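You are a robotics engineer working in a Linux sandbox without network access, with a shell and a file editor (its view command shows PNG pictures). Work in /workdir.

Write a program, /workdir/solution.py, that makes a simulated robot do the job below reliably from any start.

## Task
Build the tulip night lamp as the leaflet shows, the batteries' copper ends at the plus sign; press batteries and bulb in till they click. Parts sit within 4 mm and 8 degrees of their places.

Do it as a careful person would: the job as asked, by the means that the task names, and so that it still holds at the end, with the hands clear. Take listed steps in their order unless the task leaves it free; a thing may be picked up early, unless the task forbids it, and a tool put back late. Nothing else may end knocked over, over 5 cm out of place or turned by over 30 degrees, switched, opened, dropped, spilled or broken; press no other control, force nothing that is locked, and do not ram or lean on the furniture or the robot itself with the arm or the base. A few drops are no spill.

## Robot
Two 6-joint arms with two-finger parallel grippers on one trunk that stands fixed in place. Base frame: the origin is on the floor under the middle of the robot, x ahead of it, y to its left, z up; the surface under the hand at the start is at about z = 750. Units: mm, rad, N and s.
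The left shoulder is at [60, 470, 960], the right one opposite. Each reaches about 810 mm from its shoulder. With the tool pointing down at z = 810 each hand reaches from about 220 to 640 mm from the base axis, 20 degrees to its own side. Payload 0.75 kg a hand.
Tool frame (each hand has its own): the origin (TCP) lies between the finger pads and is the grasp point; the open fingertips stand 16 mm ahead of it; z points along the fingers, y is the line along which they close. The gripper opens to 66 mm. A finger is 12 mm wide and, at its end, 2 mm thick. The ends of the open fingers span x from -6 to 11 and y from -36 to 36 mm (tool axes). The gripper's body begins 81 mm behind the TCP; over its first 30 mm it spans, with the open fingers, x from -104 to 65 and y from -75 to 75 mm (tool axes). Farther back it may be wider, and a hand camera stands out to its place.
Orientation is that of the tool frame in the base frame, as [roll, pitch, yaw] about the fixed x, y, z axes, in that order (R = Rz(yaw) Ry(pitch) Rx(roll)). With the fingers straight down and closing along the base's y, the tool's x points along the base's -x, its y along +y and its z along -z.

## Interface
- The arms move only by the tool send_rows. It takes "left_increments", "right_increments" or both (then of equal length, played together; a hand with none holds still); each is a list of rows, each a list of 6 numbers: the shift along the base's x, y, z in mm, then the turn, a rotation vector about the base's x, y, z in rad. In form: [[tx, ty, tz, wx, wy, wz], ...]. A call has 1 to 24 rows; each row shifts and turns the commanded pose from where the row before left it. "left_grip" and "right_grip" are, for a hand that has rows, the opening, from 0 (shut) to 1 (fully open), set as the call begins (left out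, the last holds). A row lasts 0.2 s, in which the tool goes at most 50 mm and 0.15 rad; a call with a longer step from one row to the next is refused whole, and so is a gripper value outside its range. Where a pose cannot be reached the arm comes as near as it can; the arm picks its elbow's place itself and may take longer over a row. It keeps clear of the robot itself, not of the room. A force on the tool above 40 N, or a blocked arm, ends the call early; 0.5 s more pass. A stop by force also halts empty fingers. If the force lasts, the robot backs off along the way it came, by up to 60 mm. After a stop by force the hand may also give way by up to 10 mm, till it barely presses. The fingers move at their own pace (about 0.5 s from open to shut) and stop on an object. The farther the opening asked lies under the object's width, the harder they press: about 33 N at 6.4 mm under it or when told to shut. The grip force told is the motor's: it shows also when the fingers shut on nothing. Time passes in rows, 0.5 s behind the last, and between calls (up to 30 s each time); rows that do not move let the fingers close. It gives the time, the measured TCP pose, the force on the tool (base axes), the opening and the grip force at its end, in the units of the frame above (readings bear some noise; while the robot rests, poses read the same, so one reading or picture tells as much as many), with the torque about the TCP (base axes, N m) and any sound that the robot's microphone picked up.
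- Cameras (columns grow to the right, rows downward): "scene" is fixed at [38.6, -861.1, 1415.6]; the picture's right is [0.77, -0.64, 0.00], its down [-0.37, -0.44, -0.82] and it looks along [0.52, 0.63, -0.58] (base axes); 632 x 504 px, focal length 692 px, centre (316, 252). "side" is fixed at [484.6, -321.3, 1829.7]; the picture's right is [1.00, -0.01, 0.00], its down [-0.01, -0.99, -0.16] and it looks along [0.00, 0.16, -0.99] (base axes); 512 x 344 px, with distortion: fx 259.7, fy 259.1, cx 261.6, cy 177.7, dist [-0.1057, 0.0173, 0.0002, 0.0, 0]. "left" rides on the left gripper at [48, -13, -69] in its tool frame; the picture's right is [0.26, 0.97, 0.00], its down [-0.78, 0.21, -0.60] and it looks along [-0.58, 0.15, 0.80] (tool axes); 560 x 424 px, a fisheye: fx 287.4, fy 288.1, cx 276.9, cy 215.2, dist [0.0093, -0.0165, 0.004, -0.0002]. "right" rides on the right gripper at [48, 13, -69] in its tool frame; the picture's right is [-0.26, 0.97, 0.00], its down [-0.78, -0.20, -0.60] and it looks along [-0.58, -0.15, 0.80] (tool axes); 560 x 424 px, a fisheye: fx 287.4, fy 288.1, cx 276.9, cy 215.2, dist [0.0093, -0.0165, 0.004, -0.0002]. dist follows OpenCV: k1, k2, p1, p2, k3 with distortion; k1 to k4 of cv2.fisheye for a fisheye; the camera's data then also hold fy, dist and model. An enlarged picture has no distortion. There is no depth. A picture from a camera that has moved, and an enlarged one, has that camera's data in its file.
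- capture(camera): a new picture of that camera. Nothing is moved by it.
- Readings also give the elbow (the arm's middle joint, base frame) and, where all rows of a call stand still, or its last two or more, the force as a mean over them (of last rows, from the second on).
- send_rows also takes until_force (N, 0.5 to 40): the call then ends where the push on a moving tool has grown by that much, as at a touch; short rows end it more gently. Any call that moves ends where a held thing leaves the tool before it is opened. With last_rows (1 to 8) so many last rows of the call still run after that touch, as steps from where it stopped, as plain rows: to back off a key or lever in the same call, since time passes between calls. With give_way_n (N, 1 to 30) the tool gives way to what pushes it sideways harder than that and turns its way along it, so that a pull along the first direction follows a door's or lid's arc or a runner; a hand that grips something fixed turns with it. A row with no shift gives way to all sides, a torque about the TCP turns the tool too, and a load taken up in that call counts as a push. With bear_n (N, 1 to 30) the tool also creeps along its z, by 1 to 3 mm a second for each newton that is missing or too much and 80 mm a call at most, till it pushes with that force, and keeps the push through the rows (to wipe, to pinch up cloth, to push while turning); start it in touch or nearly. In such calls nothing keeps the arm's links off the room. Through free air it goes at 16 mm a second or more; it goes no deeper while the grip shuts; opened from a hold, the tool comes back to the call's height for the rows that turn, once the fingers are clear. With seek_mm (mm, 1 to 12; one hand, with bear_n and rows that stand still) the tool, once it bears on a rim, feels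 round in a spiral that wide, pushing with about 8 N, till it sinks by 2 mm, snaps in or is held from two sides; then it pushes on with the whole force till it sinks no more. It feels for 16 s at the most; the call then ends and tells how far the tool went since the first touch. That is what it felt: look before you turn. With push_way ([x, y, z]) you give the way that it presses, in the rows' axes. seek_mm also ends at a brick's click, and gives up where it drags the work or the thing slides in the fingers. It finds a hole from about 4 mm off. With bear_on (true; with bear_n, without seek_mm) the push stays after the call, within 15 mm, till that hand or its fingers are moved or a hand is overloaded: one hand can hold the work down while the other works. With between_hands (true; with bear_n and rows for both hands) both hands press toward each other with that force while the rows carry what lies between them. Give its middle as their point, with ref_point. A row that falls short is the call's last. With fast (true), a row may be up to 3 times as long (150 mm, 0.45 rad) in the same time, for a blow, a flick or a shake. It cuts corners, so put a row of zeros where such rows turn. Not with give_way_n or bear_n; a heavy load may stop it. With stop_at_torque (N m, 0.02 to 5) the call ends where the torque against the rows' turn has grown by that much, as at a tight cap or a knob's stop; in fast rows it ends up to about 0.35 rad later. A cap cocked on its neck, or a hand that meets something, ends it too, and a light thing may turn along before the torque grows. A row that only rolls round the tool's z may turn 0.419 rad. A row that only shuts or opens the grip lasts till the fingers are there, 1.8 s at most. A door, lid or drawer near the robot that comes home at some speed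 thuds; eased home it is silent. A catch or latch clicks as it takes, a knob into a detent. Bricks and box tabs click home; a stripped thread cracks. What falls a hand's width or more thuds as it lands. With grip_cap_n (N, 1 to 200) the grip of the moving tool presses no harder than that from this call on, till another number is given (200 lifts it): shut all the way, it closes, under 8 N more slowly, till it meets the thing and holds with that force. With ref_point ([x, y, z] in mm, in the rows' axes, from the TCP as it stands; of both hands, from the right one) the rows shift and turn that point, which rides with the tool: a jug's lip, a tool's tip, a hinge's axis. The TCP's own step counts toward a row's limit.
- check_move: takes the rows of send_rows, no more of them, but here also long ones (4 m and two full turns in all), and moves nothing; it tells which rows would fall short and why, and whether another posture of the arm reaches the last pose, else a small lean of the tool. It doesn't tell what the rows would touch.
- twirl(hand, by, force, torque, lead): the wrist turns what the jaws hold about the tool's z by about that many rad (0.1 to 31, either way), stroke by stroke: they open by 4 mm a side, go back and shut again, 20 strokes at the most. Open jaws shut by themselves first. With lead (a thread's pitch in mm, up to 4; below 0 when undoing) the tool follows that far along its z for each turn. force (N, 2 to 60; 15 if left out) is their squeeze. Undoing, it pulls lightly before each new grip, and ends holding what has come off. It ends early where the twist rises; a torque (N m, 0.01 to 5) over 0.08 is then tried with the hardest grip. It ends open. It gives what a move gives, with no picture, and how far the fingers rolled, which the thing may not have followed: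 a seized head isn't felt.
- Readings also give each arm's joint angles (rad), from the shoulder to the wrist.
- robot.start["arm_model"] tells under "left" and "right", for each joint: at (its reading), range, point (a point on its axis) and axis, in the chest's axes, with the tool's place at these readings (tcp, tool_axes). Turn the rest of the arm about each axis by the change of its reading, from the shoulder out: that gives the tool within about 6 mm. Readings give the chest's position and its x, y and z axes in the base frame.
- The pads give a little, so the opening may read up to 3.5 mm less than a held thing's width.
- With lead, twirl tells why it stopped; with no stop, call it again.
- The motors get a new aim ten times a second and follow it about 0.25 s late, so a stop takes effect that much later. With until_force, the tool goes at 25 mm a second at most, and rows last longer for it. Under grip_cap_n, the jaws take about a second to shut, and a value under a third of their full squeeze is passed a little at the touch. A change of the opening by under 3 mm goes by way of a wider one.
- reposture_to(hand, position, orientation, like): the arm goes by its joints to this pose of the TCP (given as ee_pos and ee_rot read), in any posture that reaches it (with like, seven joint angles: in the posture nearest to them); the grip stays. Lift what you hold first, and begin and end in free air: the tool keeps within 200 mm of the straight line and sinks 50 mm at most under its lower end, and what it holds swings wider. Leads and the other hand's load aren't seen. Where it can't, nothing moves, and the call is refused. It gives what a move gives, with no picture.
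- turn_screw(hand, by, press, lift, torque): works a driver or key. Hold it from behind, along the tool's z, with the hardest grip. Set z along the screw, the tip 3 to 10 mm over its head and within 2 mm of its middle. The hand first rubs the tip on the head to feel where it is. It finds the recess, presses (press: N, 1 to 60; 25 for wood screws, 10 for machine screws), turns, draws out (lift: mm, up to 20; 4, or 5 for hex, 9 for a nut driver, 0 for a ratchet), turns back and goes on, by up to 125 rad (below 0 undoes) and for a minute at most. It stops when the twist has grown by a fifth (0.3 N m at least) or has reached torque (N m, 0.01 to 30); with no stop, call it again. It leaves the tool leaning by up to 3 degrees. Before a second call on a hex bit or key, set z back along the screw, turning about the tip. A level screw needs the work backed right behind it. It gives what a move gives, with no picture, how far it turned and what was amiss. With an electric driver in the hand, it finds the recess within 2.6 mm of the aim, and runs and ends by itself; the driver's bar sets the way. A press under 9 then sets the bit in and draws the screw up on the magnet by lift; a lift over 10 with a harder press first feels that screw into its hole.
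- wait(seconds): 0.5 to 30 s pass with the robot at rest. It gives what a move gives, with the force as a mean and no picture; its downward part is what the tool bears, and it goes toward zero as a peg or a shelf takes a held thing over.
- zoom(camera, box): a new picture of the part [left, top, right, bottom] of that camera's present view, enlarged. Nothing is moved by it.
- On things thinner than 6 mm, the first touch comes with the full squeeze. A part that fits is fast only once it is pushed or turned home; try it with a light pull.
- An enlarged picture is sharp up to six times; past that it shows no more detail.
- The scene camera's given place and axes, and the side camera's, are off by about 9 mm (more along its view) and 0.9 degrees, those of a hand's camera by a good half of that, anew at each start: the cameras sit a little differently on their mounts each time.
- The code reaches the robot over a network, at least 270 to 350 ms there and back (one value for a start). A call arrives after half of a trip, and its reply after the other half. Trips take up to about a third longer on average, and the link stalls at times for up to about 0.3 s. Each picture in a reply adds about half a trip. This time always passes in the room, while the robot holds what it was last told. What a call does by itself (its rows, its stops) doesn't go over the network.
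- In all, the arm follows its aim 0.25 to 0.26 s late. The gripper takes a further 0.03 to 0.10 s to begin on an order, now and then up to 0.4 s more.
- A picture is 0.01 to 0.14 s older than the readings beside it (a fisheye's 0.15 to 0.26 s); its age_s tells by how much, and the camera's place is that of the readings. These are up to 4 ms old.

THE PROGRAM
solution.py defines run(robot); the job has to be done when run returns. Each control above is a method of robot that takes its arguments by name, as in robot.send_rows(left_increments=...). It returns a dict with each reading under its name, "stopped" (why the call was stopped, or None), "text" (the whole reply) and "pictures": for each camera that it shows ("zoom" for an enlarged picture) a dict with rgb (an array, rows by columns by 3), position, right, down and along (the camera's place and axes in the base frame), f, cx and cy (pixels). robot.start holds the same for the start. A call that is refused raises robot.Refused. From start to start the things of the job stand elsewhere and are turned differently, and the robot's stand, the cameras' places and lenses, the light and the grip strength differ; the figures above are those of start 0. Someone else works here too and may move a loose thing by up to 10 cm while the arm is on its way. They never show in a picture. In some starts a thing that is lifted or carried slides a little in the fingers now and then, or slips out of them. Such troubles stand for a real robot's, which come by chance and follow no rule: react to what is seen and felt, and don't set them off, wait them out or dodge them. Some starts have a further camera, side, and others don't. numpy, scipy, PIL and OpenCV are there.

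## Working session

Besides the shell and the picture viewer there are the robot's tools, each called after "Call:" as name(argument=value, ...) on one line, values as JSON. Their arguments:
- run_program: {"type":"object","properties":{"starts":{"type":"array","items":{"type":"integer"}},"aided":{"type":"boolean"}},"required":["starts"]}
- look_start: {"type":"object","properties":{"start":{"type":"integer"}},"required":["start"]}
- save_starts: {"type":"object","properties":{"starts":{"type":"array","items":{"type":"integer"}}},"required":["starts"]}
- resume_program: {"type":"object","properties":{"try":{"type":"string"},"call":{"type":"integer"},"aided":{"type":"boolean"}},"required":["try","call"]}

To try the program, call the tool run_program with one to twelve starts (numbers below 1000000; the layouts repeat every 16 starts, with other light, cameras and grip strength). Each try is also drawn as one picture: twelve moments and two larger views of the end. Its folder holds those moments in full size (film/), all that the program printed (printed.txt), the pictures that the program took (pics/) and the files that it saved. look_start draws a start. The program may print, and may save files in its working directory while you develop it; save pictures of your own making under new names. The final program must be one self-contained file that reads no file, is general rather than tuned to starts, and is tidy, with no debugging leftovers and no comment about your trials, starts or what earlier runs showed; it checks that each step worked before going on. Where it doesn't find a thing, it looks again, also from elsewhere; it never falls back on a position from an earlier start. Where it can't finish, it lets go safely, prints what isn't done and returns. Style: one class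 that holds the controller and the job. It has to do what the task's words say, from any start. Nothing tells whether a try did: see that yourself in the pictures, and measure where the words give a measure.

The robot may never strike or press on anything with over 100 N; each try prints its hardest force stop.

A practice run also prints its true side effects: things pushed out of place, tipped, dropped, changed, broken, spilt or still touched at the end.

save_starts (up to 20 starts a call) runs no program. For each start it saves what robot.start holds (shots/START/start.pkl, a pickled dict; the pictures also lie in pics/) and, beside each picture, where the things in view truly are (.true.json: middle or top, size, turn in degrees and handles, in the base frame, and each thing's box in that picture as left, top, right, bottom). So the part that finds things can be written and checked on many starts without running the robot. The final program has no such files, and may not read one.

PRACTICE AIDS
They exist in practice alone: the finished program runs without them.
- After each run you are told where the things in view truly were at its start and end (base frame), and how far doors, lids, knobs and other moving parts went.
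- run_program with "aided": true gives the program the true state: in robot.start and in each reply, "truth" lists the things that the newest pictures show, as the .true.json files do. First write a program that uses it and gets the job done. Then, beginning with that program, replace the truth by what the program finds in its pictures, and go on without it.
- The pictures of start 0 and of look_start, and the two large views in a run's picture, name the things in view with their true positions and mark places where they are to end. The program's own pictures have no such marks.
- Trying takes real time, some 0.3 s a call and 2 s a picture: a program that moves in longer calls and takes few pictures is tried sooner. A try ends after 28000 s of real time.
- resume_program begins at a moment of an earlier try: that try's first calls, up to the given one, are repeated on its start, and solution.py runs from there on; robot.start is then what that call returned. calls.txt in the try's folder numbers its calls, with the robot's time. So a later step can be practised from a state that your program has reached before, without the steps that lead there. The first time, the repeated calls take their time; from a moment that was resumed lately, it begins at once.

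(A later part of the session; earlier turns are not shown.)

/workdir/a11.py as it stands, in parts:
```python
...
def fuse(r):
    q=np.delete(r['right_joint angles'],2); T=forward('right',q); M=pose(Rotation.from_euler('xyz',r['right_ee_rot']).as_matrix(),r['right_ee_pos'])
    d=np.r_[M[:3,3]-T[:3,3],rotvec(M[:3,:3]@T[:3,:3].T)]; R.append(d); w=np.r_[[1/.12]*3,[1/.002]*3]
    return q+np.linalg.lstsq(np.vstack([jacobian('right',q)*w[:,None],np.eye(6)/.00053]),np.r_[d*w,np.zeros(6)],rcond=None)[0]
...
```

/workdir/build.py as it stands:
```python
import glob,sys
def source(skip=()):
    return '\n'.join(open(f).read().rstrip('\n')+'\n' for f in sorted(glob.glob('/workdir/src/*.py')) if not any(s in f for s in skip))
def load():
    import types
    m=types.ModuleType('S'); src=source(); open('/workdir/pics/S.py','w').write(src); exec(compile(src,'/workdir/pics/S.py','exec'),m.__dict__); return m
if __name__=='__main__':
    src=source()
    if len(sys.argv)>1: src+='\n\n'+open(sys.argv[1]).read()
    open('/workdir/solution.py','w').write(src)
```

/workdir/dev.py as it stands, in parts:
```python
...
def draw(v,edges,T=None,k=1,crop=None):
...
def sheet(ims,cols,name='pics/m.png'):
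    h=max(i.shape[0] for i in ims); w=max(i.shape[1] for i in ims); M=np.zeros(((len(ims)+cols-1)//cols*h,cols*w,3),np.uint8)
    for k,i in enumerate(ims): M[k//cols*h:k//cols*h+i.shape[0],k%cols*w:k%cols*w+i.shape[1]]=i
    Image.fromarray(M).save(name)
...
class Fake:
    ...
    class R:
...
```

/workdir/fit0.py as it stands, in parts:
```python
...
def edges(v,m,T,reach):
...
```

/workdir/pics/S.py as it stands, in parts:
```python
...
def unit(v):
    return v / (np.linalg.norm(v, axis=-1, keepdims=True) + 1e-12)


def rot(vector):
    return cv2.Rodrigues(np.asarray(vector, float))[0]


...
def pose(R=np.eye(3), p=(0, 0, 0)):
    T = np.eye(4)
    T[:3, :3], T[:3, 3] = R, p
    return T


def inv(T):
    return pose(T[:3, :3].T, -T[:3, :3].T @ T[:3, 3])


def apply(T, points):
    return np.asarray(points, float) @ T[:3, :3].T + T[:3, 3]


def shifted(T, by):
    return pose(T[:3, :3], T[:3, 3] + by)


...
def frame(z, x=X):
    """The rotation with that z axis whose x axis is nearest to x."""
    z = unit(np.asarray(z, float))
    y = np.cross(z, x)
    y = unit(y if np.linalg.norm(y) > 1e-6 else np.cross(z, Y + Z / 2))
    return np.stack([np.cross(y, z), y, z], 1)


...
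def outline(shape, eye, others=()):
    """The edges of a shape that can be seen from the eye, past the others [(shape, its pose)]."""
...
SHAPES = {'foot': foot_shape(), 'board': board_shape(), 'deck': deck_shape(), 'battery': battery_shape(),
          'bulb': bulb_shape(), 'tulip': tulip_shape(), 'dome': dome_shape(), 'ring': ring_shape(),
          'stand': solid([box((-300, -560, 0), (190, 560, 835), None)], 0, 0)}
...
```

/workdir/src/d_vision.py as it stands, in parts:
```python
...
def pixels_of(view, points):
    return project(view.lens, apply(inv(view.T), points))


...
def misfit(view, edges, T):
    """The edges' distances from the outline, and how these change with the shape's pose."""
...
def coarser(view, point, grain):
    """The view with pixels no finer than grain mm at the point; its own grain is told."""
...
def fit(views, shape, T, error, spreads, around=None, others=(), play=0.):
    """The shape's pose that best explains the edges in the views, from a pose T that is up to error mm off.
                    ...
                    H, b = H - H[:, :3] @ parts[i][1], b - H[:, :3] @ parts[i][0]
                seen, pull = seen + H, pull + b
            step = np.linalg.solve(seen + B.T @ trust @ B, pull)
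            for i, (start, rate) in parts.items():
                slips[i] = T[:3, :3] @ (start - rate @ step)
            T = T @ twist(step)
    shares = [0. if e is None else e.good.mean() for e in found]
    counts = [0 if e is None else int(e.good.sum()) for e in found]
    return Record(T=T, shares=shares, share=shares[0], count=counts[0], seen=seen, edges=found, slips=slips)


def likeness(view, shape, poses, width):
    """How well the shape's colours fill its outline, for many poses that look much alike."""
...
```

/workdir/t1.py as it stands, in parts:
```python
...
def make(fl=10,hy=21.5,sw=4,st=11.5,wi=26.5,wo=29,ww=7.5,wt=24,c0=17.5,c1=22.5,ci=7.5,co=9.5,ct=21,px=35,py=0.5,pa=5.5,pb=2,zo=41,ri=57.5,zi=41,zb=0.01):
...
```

```bash
cd /workdir
cat > a12.py <<'EOF'
from dev import *
D=pickle.load(open('runs/007_start4/log.pkl','rb'))
def vw(d): return Record(lens=Record(**d['lens']),T=d['T'],tone=d['tone'].astype(np.float32),mask=d['mask'].astype(np.float32),hand=d['hand'])
if __name__=='__main__':
    ims=[cv2.resize((255*(e['view']['tone']/255)**.75*(1-.3*e['view']['mask'][...,None]*[0,1,1])).astype(np.uint8),(240,240),interpolation=cv2.INTER_AREA) for e in D['out'] if e['kind'] not in('gripper','own')]
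    sheet([ims[i*5+j] for j in range(5) for i in range(7)],7)
EOF
python3 a12.py
```

```text
(no output)
```

View /workdir/pics/m.png

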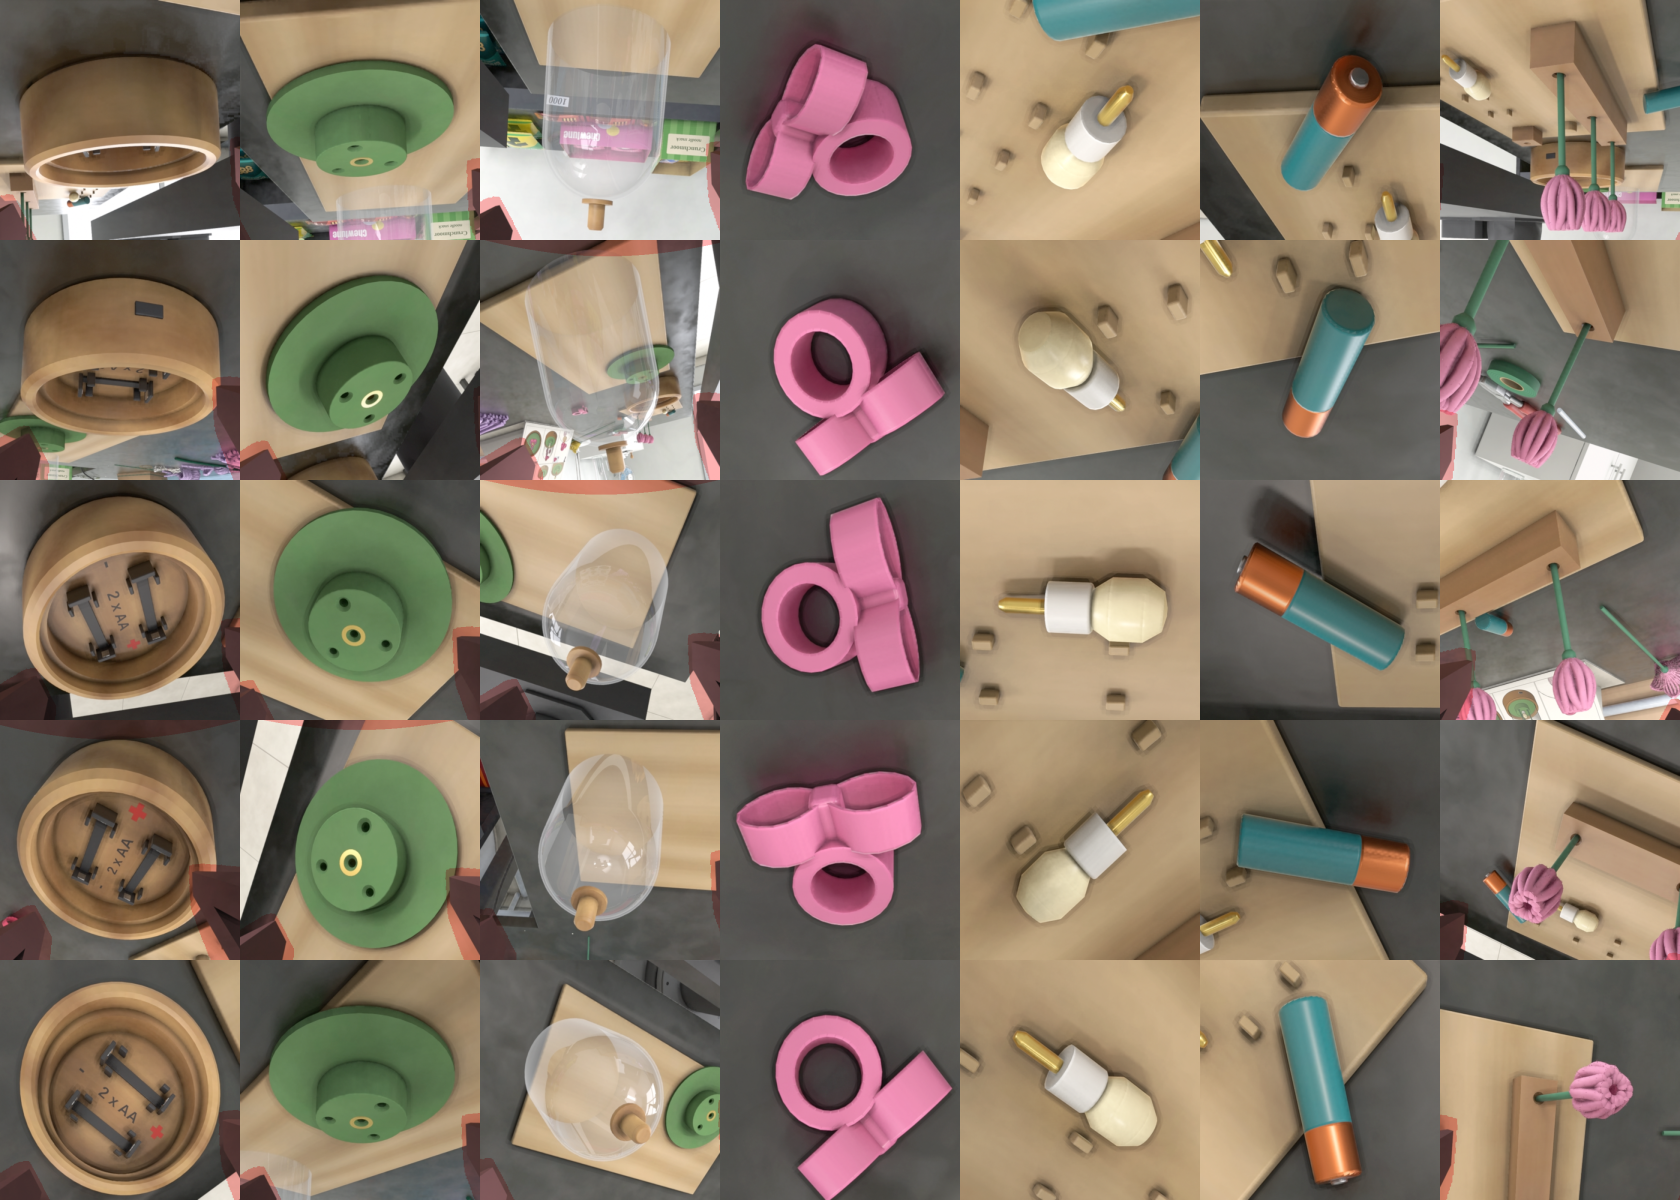

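```bash
cd /workdir && sed -i 's/edges=found, slips=slips)/edges=found, slips=slips, scaled=scaled)/' src/d_vision.py && cat >> dev.py <<'EOF'
def rect(v,T,xr,yr,k=10,grid=5):
    xs=np.arange(xr[0],xr[1],1/k); ys=np.arange(yr[1],yr[0],-1/k)
    uv=pixels_of(v,apply(T,np.stack(np.broadcast_arrays(xs[None],ys[:,None],0.),-1))).astype(np.float32)
    im=(255*(np.clip(cv2.remap(v.tone,uv[...,0],uv[...,1],cv2.INTER_CUBIC),0,255)/255.)**.8).astype(np.uint8)
    for x in range(int(np.ceil(xr[0]/grid))*grid,int(xr[1]),grid):
        for y in range(int(np.ceil(yr[0]/grid))*grid,int(yr[1]),grid):
            cv2.drawMarker(im,(int(round((x-xr[0])*k)),int(round((yr[1]-y)*k))),(0,255,255) if x%(2*grid)==0 and y%(2*grid)==0 else (0,100,255),cv2.MARKER_CROSS,5,1)
        if x%(2*grid)==0: cv2.putText(im,str(x),(int((x-xr[0])*k)-6,10),0,0.4,(255,255,0))
    for y in range(int(np.ceil(yr[0]/2/grid))*2*grid,int(yr[1]),2*grid): cv2.putText(im,str(y),(0,int((yr[1]-y)*k)+3),0,0.4,(255,255,0))
    return im
def side(v,T):
    a=T[:3,2]; n=v.T[:3,3]-T[:3,3]; n=unit(n-a*(n@a)); return pose(np.stack([np.cross(a,n),a,n],1),T[:3,3])
def drawfit(r,i,size=400):
    v,e=r.scaled[i],r.edges[i]
    return draw(v,e,shifted(r.T,r.slips[i]),max(1,int(900/v.tone.shape[0])),size) if e is not None else np.zeros((size,size,3),np.uint8)
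def tune(make,par,free,cases,spreads,rounds=3,error=1.5,play=.7):
    from scipy.spatial import cKDTree
    for it in range(rounds):
        shape=make(**par); alts=[make(**{**par,k:par[k]+.02}) for k in free]; n=len(free); H=np.eye(n)*2.; b=np.zeros(n); sh=[]
        for c in cases:
            f=fit(c[0],shape,c[1],error,spreads,play=play); c[1]=f.T; sh+=f.shares; m=len(c[0])
            Hc=np.zeros((n+6+3*m,)*2); bc=np.zeros(n+6+3*m); Hc[n:n+6,n:n+6]=np.diag(1/np.array(spreads,float)**2); Hc[n+6:,n+6:]=np.eye(3*m)/play**2*10
            for i,(v,e) in enumerate(zip(f.scaled,f.edges)):
                if e is None or f.shares[i]<.3: continue
                T=shifted(f.T,f.slips[i]); r,J=misfit(v,e,T); eye=apply(inv(T),v.T[:3,3]); A=np.zeros((len(r),n+6+3*m))
                for j,a in enumerate(alts):
                    P=outline(a,eye)[0]; d,k=cKDTree(P).query(e.points); A[:,j]=((P[k]-e.points)*J[:,:3]).sum(1)/.02*(d<.1)
                A[:,n:n+6]=J; A[:,n+6+3*i:n+9+3*i]=J[:,:3]; bc[n+6+3*i:n+9+3*i]-=f.T[:3,:3].T@f.slips[i]/play**2*10
                w=np.minimum(3*e.worth,1)/(1+(r/2.5)**2)**2; Hc+=A.T@(A*w[:,None]); bc+=A.T@(w*r)
            g=Hc[:n,n:]@np.linalg.inv(Hc[n:,n:]); H+=Hc[:n,:n]-g@Hc[n:,:n]; b+=bc[:n]-g@bc[n:]
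        for k,d in zip(free,np.linalg.solve(H,b)): par[k]=round(par[k]+float(np.clip(d,-1,1)),2)
    print(np.round(sh,2),{k:par[k] for k in free})
    return par
EOF
cat > a13.py <<'EOF'
from a12 import *
P={}; ims=[]
for kind in ('bulb','battery','tulip','dome','deck','ring','foot'):
    E=[e for e in D['out'] if e['kind']==kind]; V=[vw(e['view']) for e in E]; t=E[0]['truth']; c=apply(E[0]['W'],t['centre']); sh=SHAPES[kind]
    mid={'bulb':23,'battery':0,'tulip':52.5,'dome':84,'deck':12.5,'ring':7.5,'foot':21.5}[kind]; best=None
    if kind in('bulb','battery'): Rs=[frame([np.cos(a),np.sin(a),0]) for a in np.arange(36)*np.pi/18]
    else: Rs=[rot(Z*np.radians(t['yaw']))]
    Ts=[pose(R,c-R@Z*mid+(R@Y*5 if kind=='ring' else 0)) for R in Rs]
    T=max(Ts,key=lambda T:sum(likeness(coarser(v,c,.5),sh,[T],2)[0] for v in V))
    sp=[10]*3+([.2,.2,.2] if kind in('bulb','battery') else [.05,.05,.1] if kind=='tulip' else [.005,.005,.1])
    r=fit(V,sh,T,5,sp,play=.7); r=fit(V,sh,r.T,2,sp,play=.7); print(kind,np.round(r.shares,2),r.T[:3,3],r.T[:3,2],np.linalg.norm(r.slips,axis=1)); P[kind]=r.T
    i=int(np.argmin([abs(unit(v.T[:3,3]-c)@r.T[:3,2]) for v in V])); T=shifted(r.T,r.slips[i]); v=V[i]
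    if kind=='bulb': ims.append(rect(v,side(v,T),(-14,14),(-4,50),12))
    if kind=='battery': ims.append(rect(v,side(v,T),(-14,14),(-27,27),12))
    if kind=='tulip': ims.append(rect(v,side(v,T),(-17,17),(55,110),11))
    if kind=='dome': ims+=[rect(v,side(v,T),(-20,20),(130,175),8),rect(v,side(v,T),(-62,62),(-10,175),3.3,10)]
    if kind=='ring':
        i=int(np.argmin([unit(v.T[:3,3]-c)@r.T[:3,1] for v in V])); T=shifted(r.T,r.slips[i])
        ims.append(np.vstack([rect(V[i],T@pose(rot(X*np.pi/2),(0,-22.5,0)),(-25,25),(-4,20),8),rect(V[4],shifted(r.T,r.slips[4])@pose(p=Z*15),(-25,25),(-28,17),8)]))
pickle.dump(P,open('pics/poses7.pkl','wb'))
H=max(i.shape[0] for i in ims); Image.fromarray(np.hstack([np.pad(i,((0,H-i.shape[0]),(0,2),(0,0))) for i in ims])).save('pics/m.png')
EOF
python3 a13.py
```

```text
bulb [0.82 0.55 0.59 0.61 0.62] [293.45 176.67 763.34] [ 0.09 -0.99  0.09] [1.04 1.22 0.58 1.98 0.66]
battery [0.57 0.52 0.64 0.81 0.88] [279.32 212.97 764.45] [0.53 0.85 0.  ] [1.85 1.34 0.92 0.91 0.93]
tulip [0.62 0.44 0.61 0.38 0.53] [362.19 173.07 756.51] [0.05 0.01 1.  ] [0.32 1.15 1.58 4.6  1.24]
dome [0.43 0.36 0.41 0.47 0.49] [ 316.65 -510.23  759.1 ] [-0.01  0.    1.  ] [2.07 2.31 2.2  2.75 3.89]
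deck [0.43 0.41 0.33 0.27 0.41] [ 293.97 -323.64  759.81] [-0.01  0.    1.  ] [2.57 2.47 2.88 0.64 2.29]
ring [0.52 0.7  0.53 0.57 0.7 ] [ 492.64 -148.07  754.92] [-0.  0.  1.] [1.99 7.02 3.08 3.36 7.66]
foot [0.57 0.79 0.8  0.84 0.91] [ 300.28 -134.87  749.64] [-0. -0.  1.] [0.63 1.37 0.64 0.97 0.54]
```

View /workdir/pics/m.png

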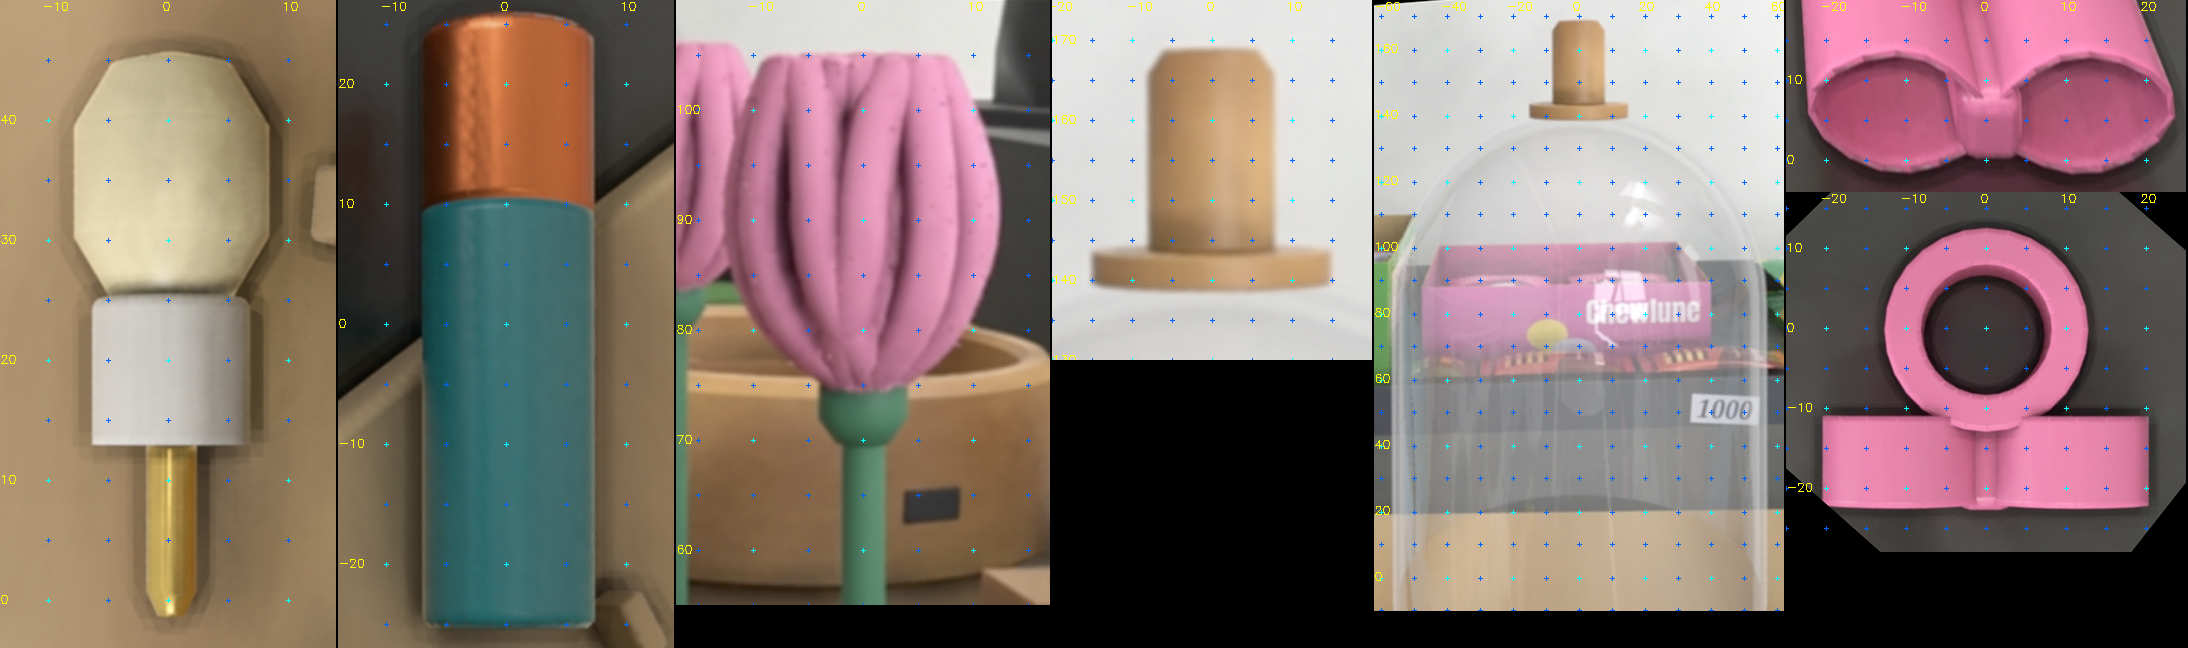

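```bash
cd /workdir && ls && wc -l src/*.py dev.py
```

```text
__pycache__
a1.py
a10.py
a11.py
a12.py
a13.py
a2.py
a3.py
a4.py
a5.py
a6.py
a7.py
a8.py
a9.py
build.py
dev.py
fit0.py
g1.py
g2.py
g3.py
g4.py
geo.py
kin.py
mont.py
pics
runs
shots
solution.py
src
start0
t1.py
tools_list.py
vis0.py
x1.py
x2.py
  136 src/a_base.py
  130 src/b_solid.py
   59 src/c_parts.py
  205 src/d_vision.py
   85 src/e_reach.py
  214 src/f_job.py
   88 dev.py
  917 total
```

```bash
cd /workdir && cat src/a_base.py src/b_solid.py src/c_parts.py
```

```text
"""Builds the tulip night lamp: batteries, deck, bulb, tulips, dome and bow ring go onto the foot.

Each hand first calibrates its joints and camera on things of known shape. Every part is then found by
its colour, posed by fitting its outline, gripped, measured again in the hand and steered to its place.
Lengths are in mm, angles in rad, and poses are 4 x 4 matrices in the base frame.
"""
from functools import lru_cache
from itertools import product
from types import SimpleNamespace as Record

import cv2
import numpy as np
from scipy.optimize import least_squares
from scipy.spatial.transform import Rotation

# ---------------------------------------------------------------- poses

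X, Y, Z = np.eye(3)
DOWN = np.diag([-1., 1., -1.])
TABLE = 750.


def unit(v):
    return v / (np.linalg.norm(v, axis=-1, keepdims=True) + 1e-12)


def rot(vector):
    return cv2.Rodrigues(np.asarray(vector, float))[0]


def rotvec(R):
    return Rotation.from_matrix(R).as_rotvec()


def pose(R=np.eye(3), p=(0, 0, 0)):
    T = np.eye(4)
    T[:3, :3], T[:3, 3] = R, p
    return T


def inv(T):
    return pose(T[:3, :3].T, -T[:3, :3].T @ T[:3, 3])


def apply(T, points):
    return np.asarray(points, float) @ T[:3, :3].T + T[:3, 3]


def shifted(T, by):
    return pose(T[:3, :3], T[:3, 3] + by)


def twist(x):
    """The pose of six numbers: a shift and a rotation vector."""
    return pose(rot(x[3:]), x[:3])


def untwist(T):
    return np.r_[T[:3, 3], rotvec(T[:3, :3])]


def spin(angle):
    return pose(rot(Z * angle))


def frame(z, x=X):
    """The rotation with that z axis whose x axis is nearest to x."""
    z = unit(np.asarray(z, float))
    y = np.cross(z, x)
    y = unit(y if np.linalg.norm(y) > 1e-6 else np.cross(z, Y + Z / 2))
    return np.stack([np.cross(y, z), y, z], 1)


def angle(a, b):
    return np.arccos(np.clip(unit(a) @ unit(b), -1, 1))


def yaw_of(T):
    return np.arctan2(T[1, 0], T[0, 0])


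def wrap(a, period=2 * np.pi):
    return (a + period / 2) % period - period / 2


# ---------------------------------------------------------------- the arms

SIDE = {'right': 1, 'left': -1}
OTHER = {'right': 'left', 'left': 'right'}
UPPER_ARM, FOREARM, HAND = np.array([59.55, 0., 300.]), 300., 199.7
FLANGE = np.array([[0., 0., 1.], [0., 1., 0.], [-1., 0., 0.]])
LOWEST = np.array([-1.9, -1.2, .3, -2.7, .2, -2.95])
HIGHEST = np.array([1.9, 1.15, 2.85, 2.7, 2.1, 2.95])


def shoulder(hand):
    return np.array([60., -470. * SIDE[hand], 960.])


def chain(hand, q):
    """The tool's pose at the joint angles q, with each joint's axis and a point on it."""
    waist = rot(Z * q[0])
    elbow = shoulder(hand) + waist @ rot(Y * q[1]) @ UPPER_ARM
    forearm = waist @ rot(Y * (q[1] + q[2] - np.pi / 2))
    wrist = elbow + forearm[:, 0] * FOREARM
    rolled = forearm @ rot(X * q[3])
    flange = rolled @ rot(Y * q[4]) @ rot(X * q[5])
    axes = np.array([Z, waist[:, 1], waist[:, 1], forearm[:, 0], rolled[:, 1], flange[:, 0]])
    points = np.array([shoulder(hand), shoulder(hand), elbow, wrist, wrist, wrist])
    return pose(flange @ FLANGE, wrist + flange[:, 0] * HAND), axes, points


def forward(hand, q):
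    return chain(hand, q)[0]


def jacobian(hand, q):
    T, axes, points = chain(hand, q)
    return np.vstack([np.cross(axes, T[:3, 3] - points).T, axes.T])


def inverse(hand, T):
    """The joint angles for a tool pose, elbow up; a pose out of reach gives a stretched arm."""
    w = T[:3, 3] - HAND * T[:3, 2] - shoulder(hand)
    upper = np.linalg.norm(UPPER_ARM)
    d = np.clip(np.linalg.norm(w), 30, upper + FOREARM - .01)
    rise = np.arctan2(w[2], np.hypot(w[0], w[1]))
    at_shoulder = np.arccos((upper ** 2 + d * d - FOREARM ** 2) / (2 * upper * d))
    at_wrist = np.arccos((FOREARM ** 2 + d * d - upper ** 2) / (2 * FOREARM * d))
    q0 = np.arctan2(w[1], w[0])
    q1 = np.pi / 2 - rise - at_shoulder - np.arctan2(UPPER_ARM[0], UPPER_ARM[2])
    q2 = np.pi / 2 - q1 - rise + at_wrist
    M = (rot(Z * q0) @ rot(Y * (at_wrist - rise))).T @ T[:3, :3] @ FLANGE.T
    return np.array([q0, q1, q2, np.arctan2(M[1, 0], -M[2, 0]), np.arccos(np.clip(M[0, 0], -1, 1)),
                     np.arctan2(M[0, 1], M[0, 2])])


# ---------------------------------------------------------------- solids and their outlines

CELLS = 5


def piece(kind, outline, T, height=0., merges=False):
    """A polygon [(a, b, colour of the side that follows)], anticlockwise, turned or drawn along z."""
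    corners = np.array([p[:2] for p in outline], float)
    low, high = corners.min(0) - 1, corners.max(0) + 1
    filled = np.zeros((((high - low) * CELLS).astype(int) + 1)[::-1], np.uint8)
    cv2.fillPoly(filled, [np.round((corners - low) * CELLS * 16).astype(np.int32)], 1, shift=4)
    if kind == 'lathe':
        centre, radius = Z * (low[1] + high[1]) / 2, np.hypot(high[0], (high[1] - low[1]) / 2)
        filled[:, :CELLS] = filled[:, CELLS:CELLS + 1] * (low[0] == -1)
    else:
        centre, radius = np.r_[low + high, height] / 2, np.linalg.norm(np.r_[high - low, height]) / 2
    outer, inner = (cv2.distanceTransform(image, cv2.DIST_L2, 5) for image in (1 - filled, filled))
    sides = np.roll(corners, -1, 0) - corners
    return Record(kind=kind, corners=corners, colours=[p[2] for p in outline], T=T, back=inv(T), height=height,
                  merges=merges, grid=(outer - inner + filled) / CELLS, low=low, centre=apply(T, centre),
                  radius=radius, lengths=np.linalg.norm(sides, axis=1), along=unit(sides),
                  normals=unit(sides)[:, ::-1] * (1, -1))


def lathe(profile, T=np.eye(4), merges=False):
    return piece('lathe', profile, T, merges=merges)


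def prism(outline, colour, height, T=np.eye(4), merges=True):
    return piece('prism', [(a, b, colour) for a, b in outline], T, height, merges)


def box(low, high, colour, merges=True):
    (x0, y0, z0), (x1, y1, z1) = np.minimum(low, high), np.maximum(low, high)
    return prism([(x0, y0), (x1, y0), (x1, y1), (x0, y1)], colour, z1 - z0, pose(p=Z * z0), merges)


def distance(part, points):
    """How far points lie outside a piece; inside it, the figure is negative."""
    x, y, z = np.moveaxis(apply(part.back, points), -1, 0)
    a, b = (np.hypot(x, y), z) if part.kind == 'lathe' else (x, y)
    a, b = (a - part.low[0]) * CELLS, (b - part.low[1]) * CELLS
    i, j = np.clip(a, 0, part.grid.shape[1] - 1), np.clip(b, 0, part.grid.shape[0] - 1)
    d = part.grid[(j + .5).astype(int), (i + .5).astype(int)]
    beyond = np.hypot(a - i, b - j) / CELLS
    d = np.where(beyond > 0, np.hypot(d, beyond), d)
    if part.kind == 'lathe':
        return d
    over = abs(z - part.height / 2) - part.height / 2
    return np.where((d > 0) & (over > 0), np.hypot(d, over), np.maximum(d, over))


def pierced(part, points, rays, steps, among):
    """Which of the rays from the points enter a piece."""
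    hit = among & (np.linalg.norm(np.cross(part.centre - points, rays), axis=1) < part.radius)
    hit[hit] = (distance(part, points[hit, None] + rays[hit, None] * steps[:, None]) < -.09).any(1)
    return hit


def spread(a, b, step):
    n = max(1, int(round(np.linalg.norm(b - a) / step)))
    return a + (b - a) * ((np.arange(n) + .5) / n)[:, None]


def turned(v, a):
    return np.stack([v[..., 0] * np.cos(a), v[..., 0] * np.sin(a), v[..., 1] + 0 * a], -1)


def lathe_edges(part, eye, step):
    """Yields points, tangents, outward directions and the inner colour of the edges facing the eye."""
    for i, (r, z) in enumerate(part.corners):
        before, after = part.colours[i - 1], part.colours[i]
        if r > 0 and (before or after):
            n = max(16, int(2 * np.pi * r / step))
            a = np.arange(n) * 2 * np.pi / n
            points, tangents = turned(part.corners[i], a), turned(X[:2], a + np.pi / 2)
            rays = unit(eye - points)
            f0, f1 = ((turned(part.normals[k], a) * rays).sum(1) for k in (i - 1, i))
            convex = part.along[i - 1] @ part.normals[i] > 0
            crease = (f0 > .1) & (f1 > .1) & (before != after) & bool(before and after)
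            for keep, way, colour in (((f0 > 0) & (f1 <= 0) & convex | crease, part.along[i - 1], before),
                                      ((f1 > 0) & (f0 <= 0) & convex, -part.along[i], after)):
                if colour:
                    yield points[keep], tangents[keep], turned(way, a)[keep], colour
        nr, nz = part.normals[i]
        cosine = (nr * r - nz * (eye[2] - z)) / (nr * np.hypot(eye[0], eye[1]) + 1e-9)
        if after and nr > .05 and abs(cosine) < 1:
            flat = spread(part.corners[i], part.corners[i] + part.along[i] * part.lengths[i], step)
            for side in (-1, 1):
                a = np.full(len(flat), np.arctan2(eye[1], eye[0]) + side * np.arccos(cosine))
                yield turned(flat, a), turned(part.along[i], a), turned(part.normals[i], a), after


def prism_edges(part, eye, step):
    facing = ((eye[:2] - part.corners) * part.normals).sum(1) > 0
    caps = ((0., eye[2] < 0, -Z), (part.height, eye[2] > part.height, Z))
    for i, corner in enumerate(part.corners):
        a, along, out = np.r_[corner, 0], np.r_[part.along[i], 0], np.r_[part.normals[i], 0]
        lines = [(a + Z * z, a + Z * z + along * part.lengths[i], along, out if seen else normal)
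                 for z, seen, normal in caps if seen != facing[i]]
        if facing[i] != facing[i - 1] and part.height > 1:
            lines.append((a, a + Z * part.height, Z, -along if facing[i] else np.r_[part.along[i - 1], 0]))
        for start, end, tangent, way in lines if part.colours[i] else ():
            points = spread(start, end, step)
            yield points, np.tile(tangent, (len(points), 1)), np.tile(way, (len(points), 1)), part.colours[i]


def outline(shape, eye, others=()):
    """The edges of a shape that can be seen from the eye, past the others [(shape, its pose)]."""
    found = []
    for part in shape.pieces:
        trace = lathe_edges if part.kind == 'lathe' else prism_edges
        for points, tangents, ways, colour in trace(part, apply(part.back, eye), shape.step):
            R = part.T[:3, :3].T
            found.append((apply(part.T, points), tangents @ R, ways @ R, np.full(len(points), colour, 'U8'),
                          np.full(len(points), part.merges)))
    points, tangents, ways, colours, merges = (np.concatenate(column) for column in zip(*found))
    rays = unit(eye - points)
    ways = unit(np.cross(rays, tangents)) * np.sign((np.cross(rays, tangents) * ways).sum(1))[:, None]
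    steps = np.geomspace(.8, shape.depth, 32)
    keep = np.ones(len(points), bool)
    for part in shape.pieces:
        keep &= ~pierced(part, points + .1 * ways, rays, steps, keep)
        if part.merges:
            keep &= ~pierced(part, points + .5 * ways, -rays, steps - .8, merges & (colours == part.colours[1]))
    for other, T in others:
        for part in other.pieces:
            keep &= ~pierced(part, apply(inv(T), points), rays @ T[:3, :3], np.geomspace(1.5, 160, 64), keep)
    return points[keep], tangents[keep], ways[keep], colours[keep]

# ---------------------------------------------------------------- the things on the table


def solid(pieces, step, depth, doubt=1.):
    """A shape; step spaces the points of its outline, and doubt lowers their weight in a fit."""
    return Record(pieces=pieces, step=step, depth=depth, doubt=doubt, thick=2.5 * step)


def foot_shape():
    pieces = [lathe([(0, 0, None), (63.5, 0, None), (66, 2.5, 'wood'), (66, 40.8, 'wood'), (64, 43, 'wood'),
                     (58.9, 43, 'wood'), (56.9, 41.4, 'wood'), (56.9, 30, None), (52.5, 30, None),
                     (52.5, 10.7, None), (0, 10.7, None)])]
    for y in (-21, 21):
        pieces.append(box((-26.1, y - 3.9, 10.7), (26.1, y + 3.9, 12.2), 'black'))
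        for end in (-1, 1):
            pieces.append(box((26.1 * end, y - 7.2, 10.7), (28.9 * end, y + 7.2, 23.4), 'black'))
            pieces += [box((17.3 * end, y + 7.8 * side, 10.7), (22.7 * end, y + 9.9 * side, 20.9), 'black')
                       for side in (-1, 1)]
    arm = np.array([(5.4, -2), (5.4, 2), (2, 2)])
    plus = np.vstack([arm @ rot(Z * k * np.pi / 2)[:2, :2].T for k in range(4)]) + (35.3, 2.6)
    return solid(pieces + [prism(plus, 'red', .2, pose(p=Z * 10.7))], 2., 130)


def board_shape():
    pegs = [box((x - 3, y - 1.5, 8), (x + 3, y + 1.5, 14), None) for x in (-90, -50, -15, 25) for y in (-41, -60)]
    return solid([box((-120, -85, 0), (120, 85, 8), 'wood', False), box((-87, 29, 8), (87, 53, 28), 'wood'),
                  box((73, -62, 8), (97, -38, 22), 'wood'), box((67, -10, 8), (83, 6, 16), None)] + pegs, 4., 200)


def deck_shape():
    return solid([lathe([(0, 0, 'green'), (56, 0, 'green'), (56, 4, 'green'), (27.8, 4, 'green'), (27.8, 24, 'green'),
                         (0, 24, None)])], 2., 120)


def battery_shape():
    return solid([lathe([(0, -25, 'teal'), (7, -25, 'teal'), (7, 9, 'copper'), (7, 24, 'copper'), (0, 24, None)])], 1., 55)


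def bulb_shape():
    return solid([lathe([(0, 0, 'gold'), (1.75, 2, 'gold'), (1.75, 13, 'white'), (6.5, 13, 'white'), (6.5, 25, 'cream'),
                         (8, 33, 'cream'), (8, 38, 'cream'), (4.5, 46, 'cream'), (0, 46, None)])], 1., 50)


def tulip_shape():
    return solid([lathe([(0, 0, 'stem'), (2, 0, 'stem'), (2, 70, 'pink'), (13, 88, 'pink'), (8, 105, 'pink'), (0, 105, None)])], 1., 110)


def dome_shape():
    return solid([lathe([(0, 0, None), (55.5, 0, 'any'), (55.5, 100, 'any'), (15, 144, 'wood'), (8, 144, 'wood'), (8, 168, 'wood'), (0, 168, None)])], 2., 200)


def ring_shape():
    return solid([lathe([(8.3, 0, 'pink'), (12.5, 0, 'pink'), (12.5, 15, 'pink'), (8.3, 15, 'pink')]), box((-22, -22.5, 0), (22, -12.5, 15), 'pink')], 1., 50)


SHAPES = {'foot': foot_shape(), 'board': board_shape(), 'deck': deck_shape(), 'battery': battery_shape(),
          'bulb': bulb_shape(), 'tulip': tulip_shape(), 'dome': dome_shape(), 'ring': ring_shape(),
          'stand': solid([box((-300, -560, 0), (190, 560, 835), None)], 0, 0)}
```

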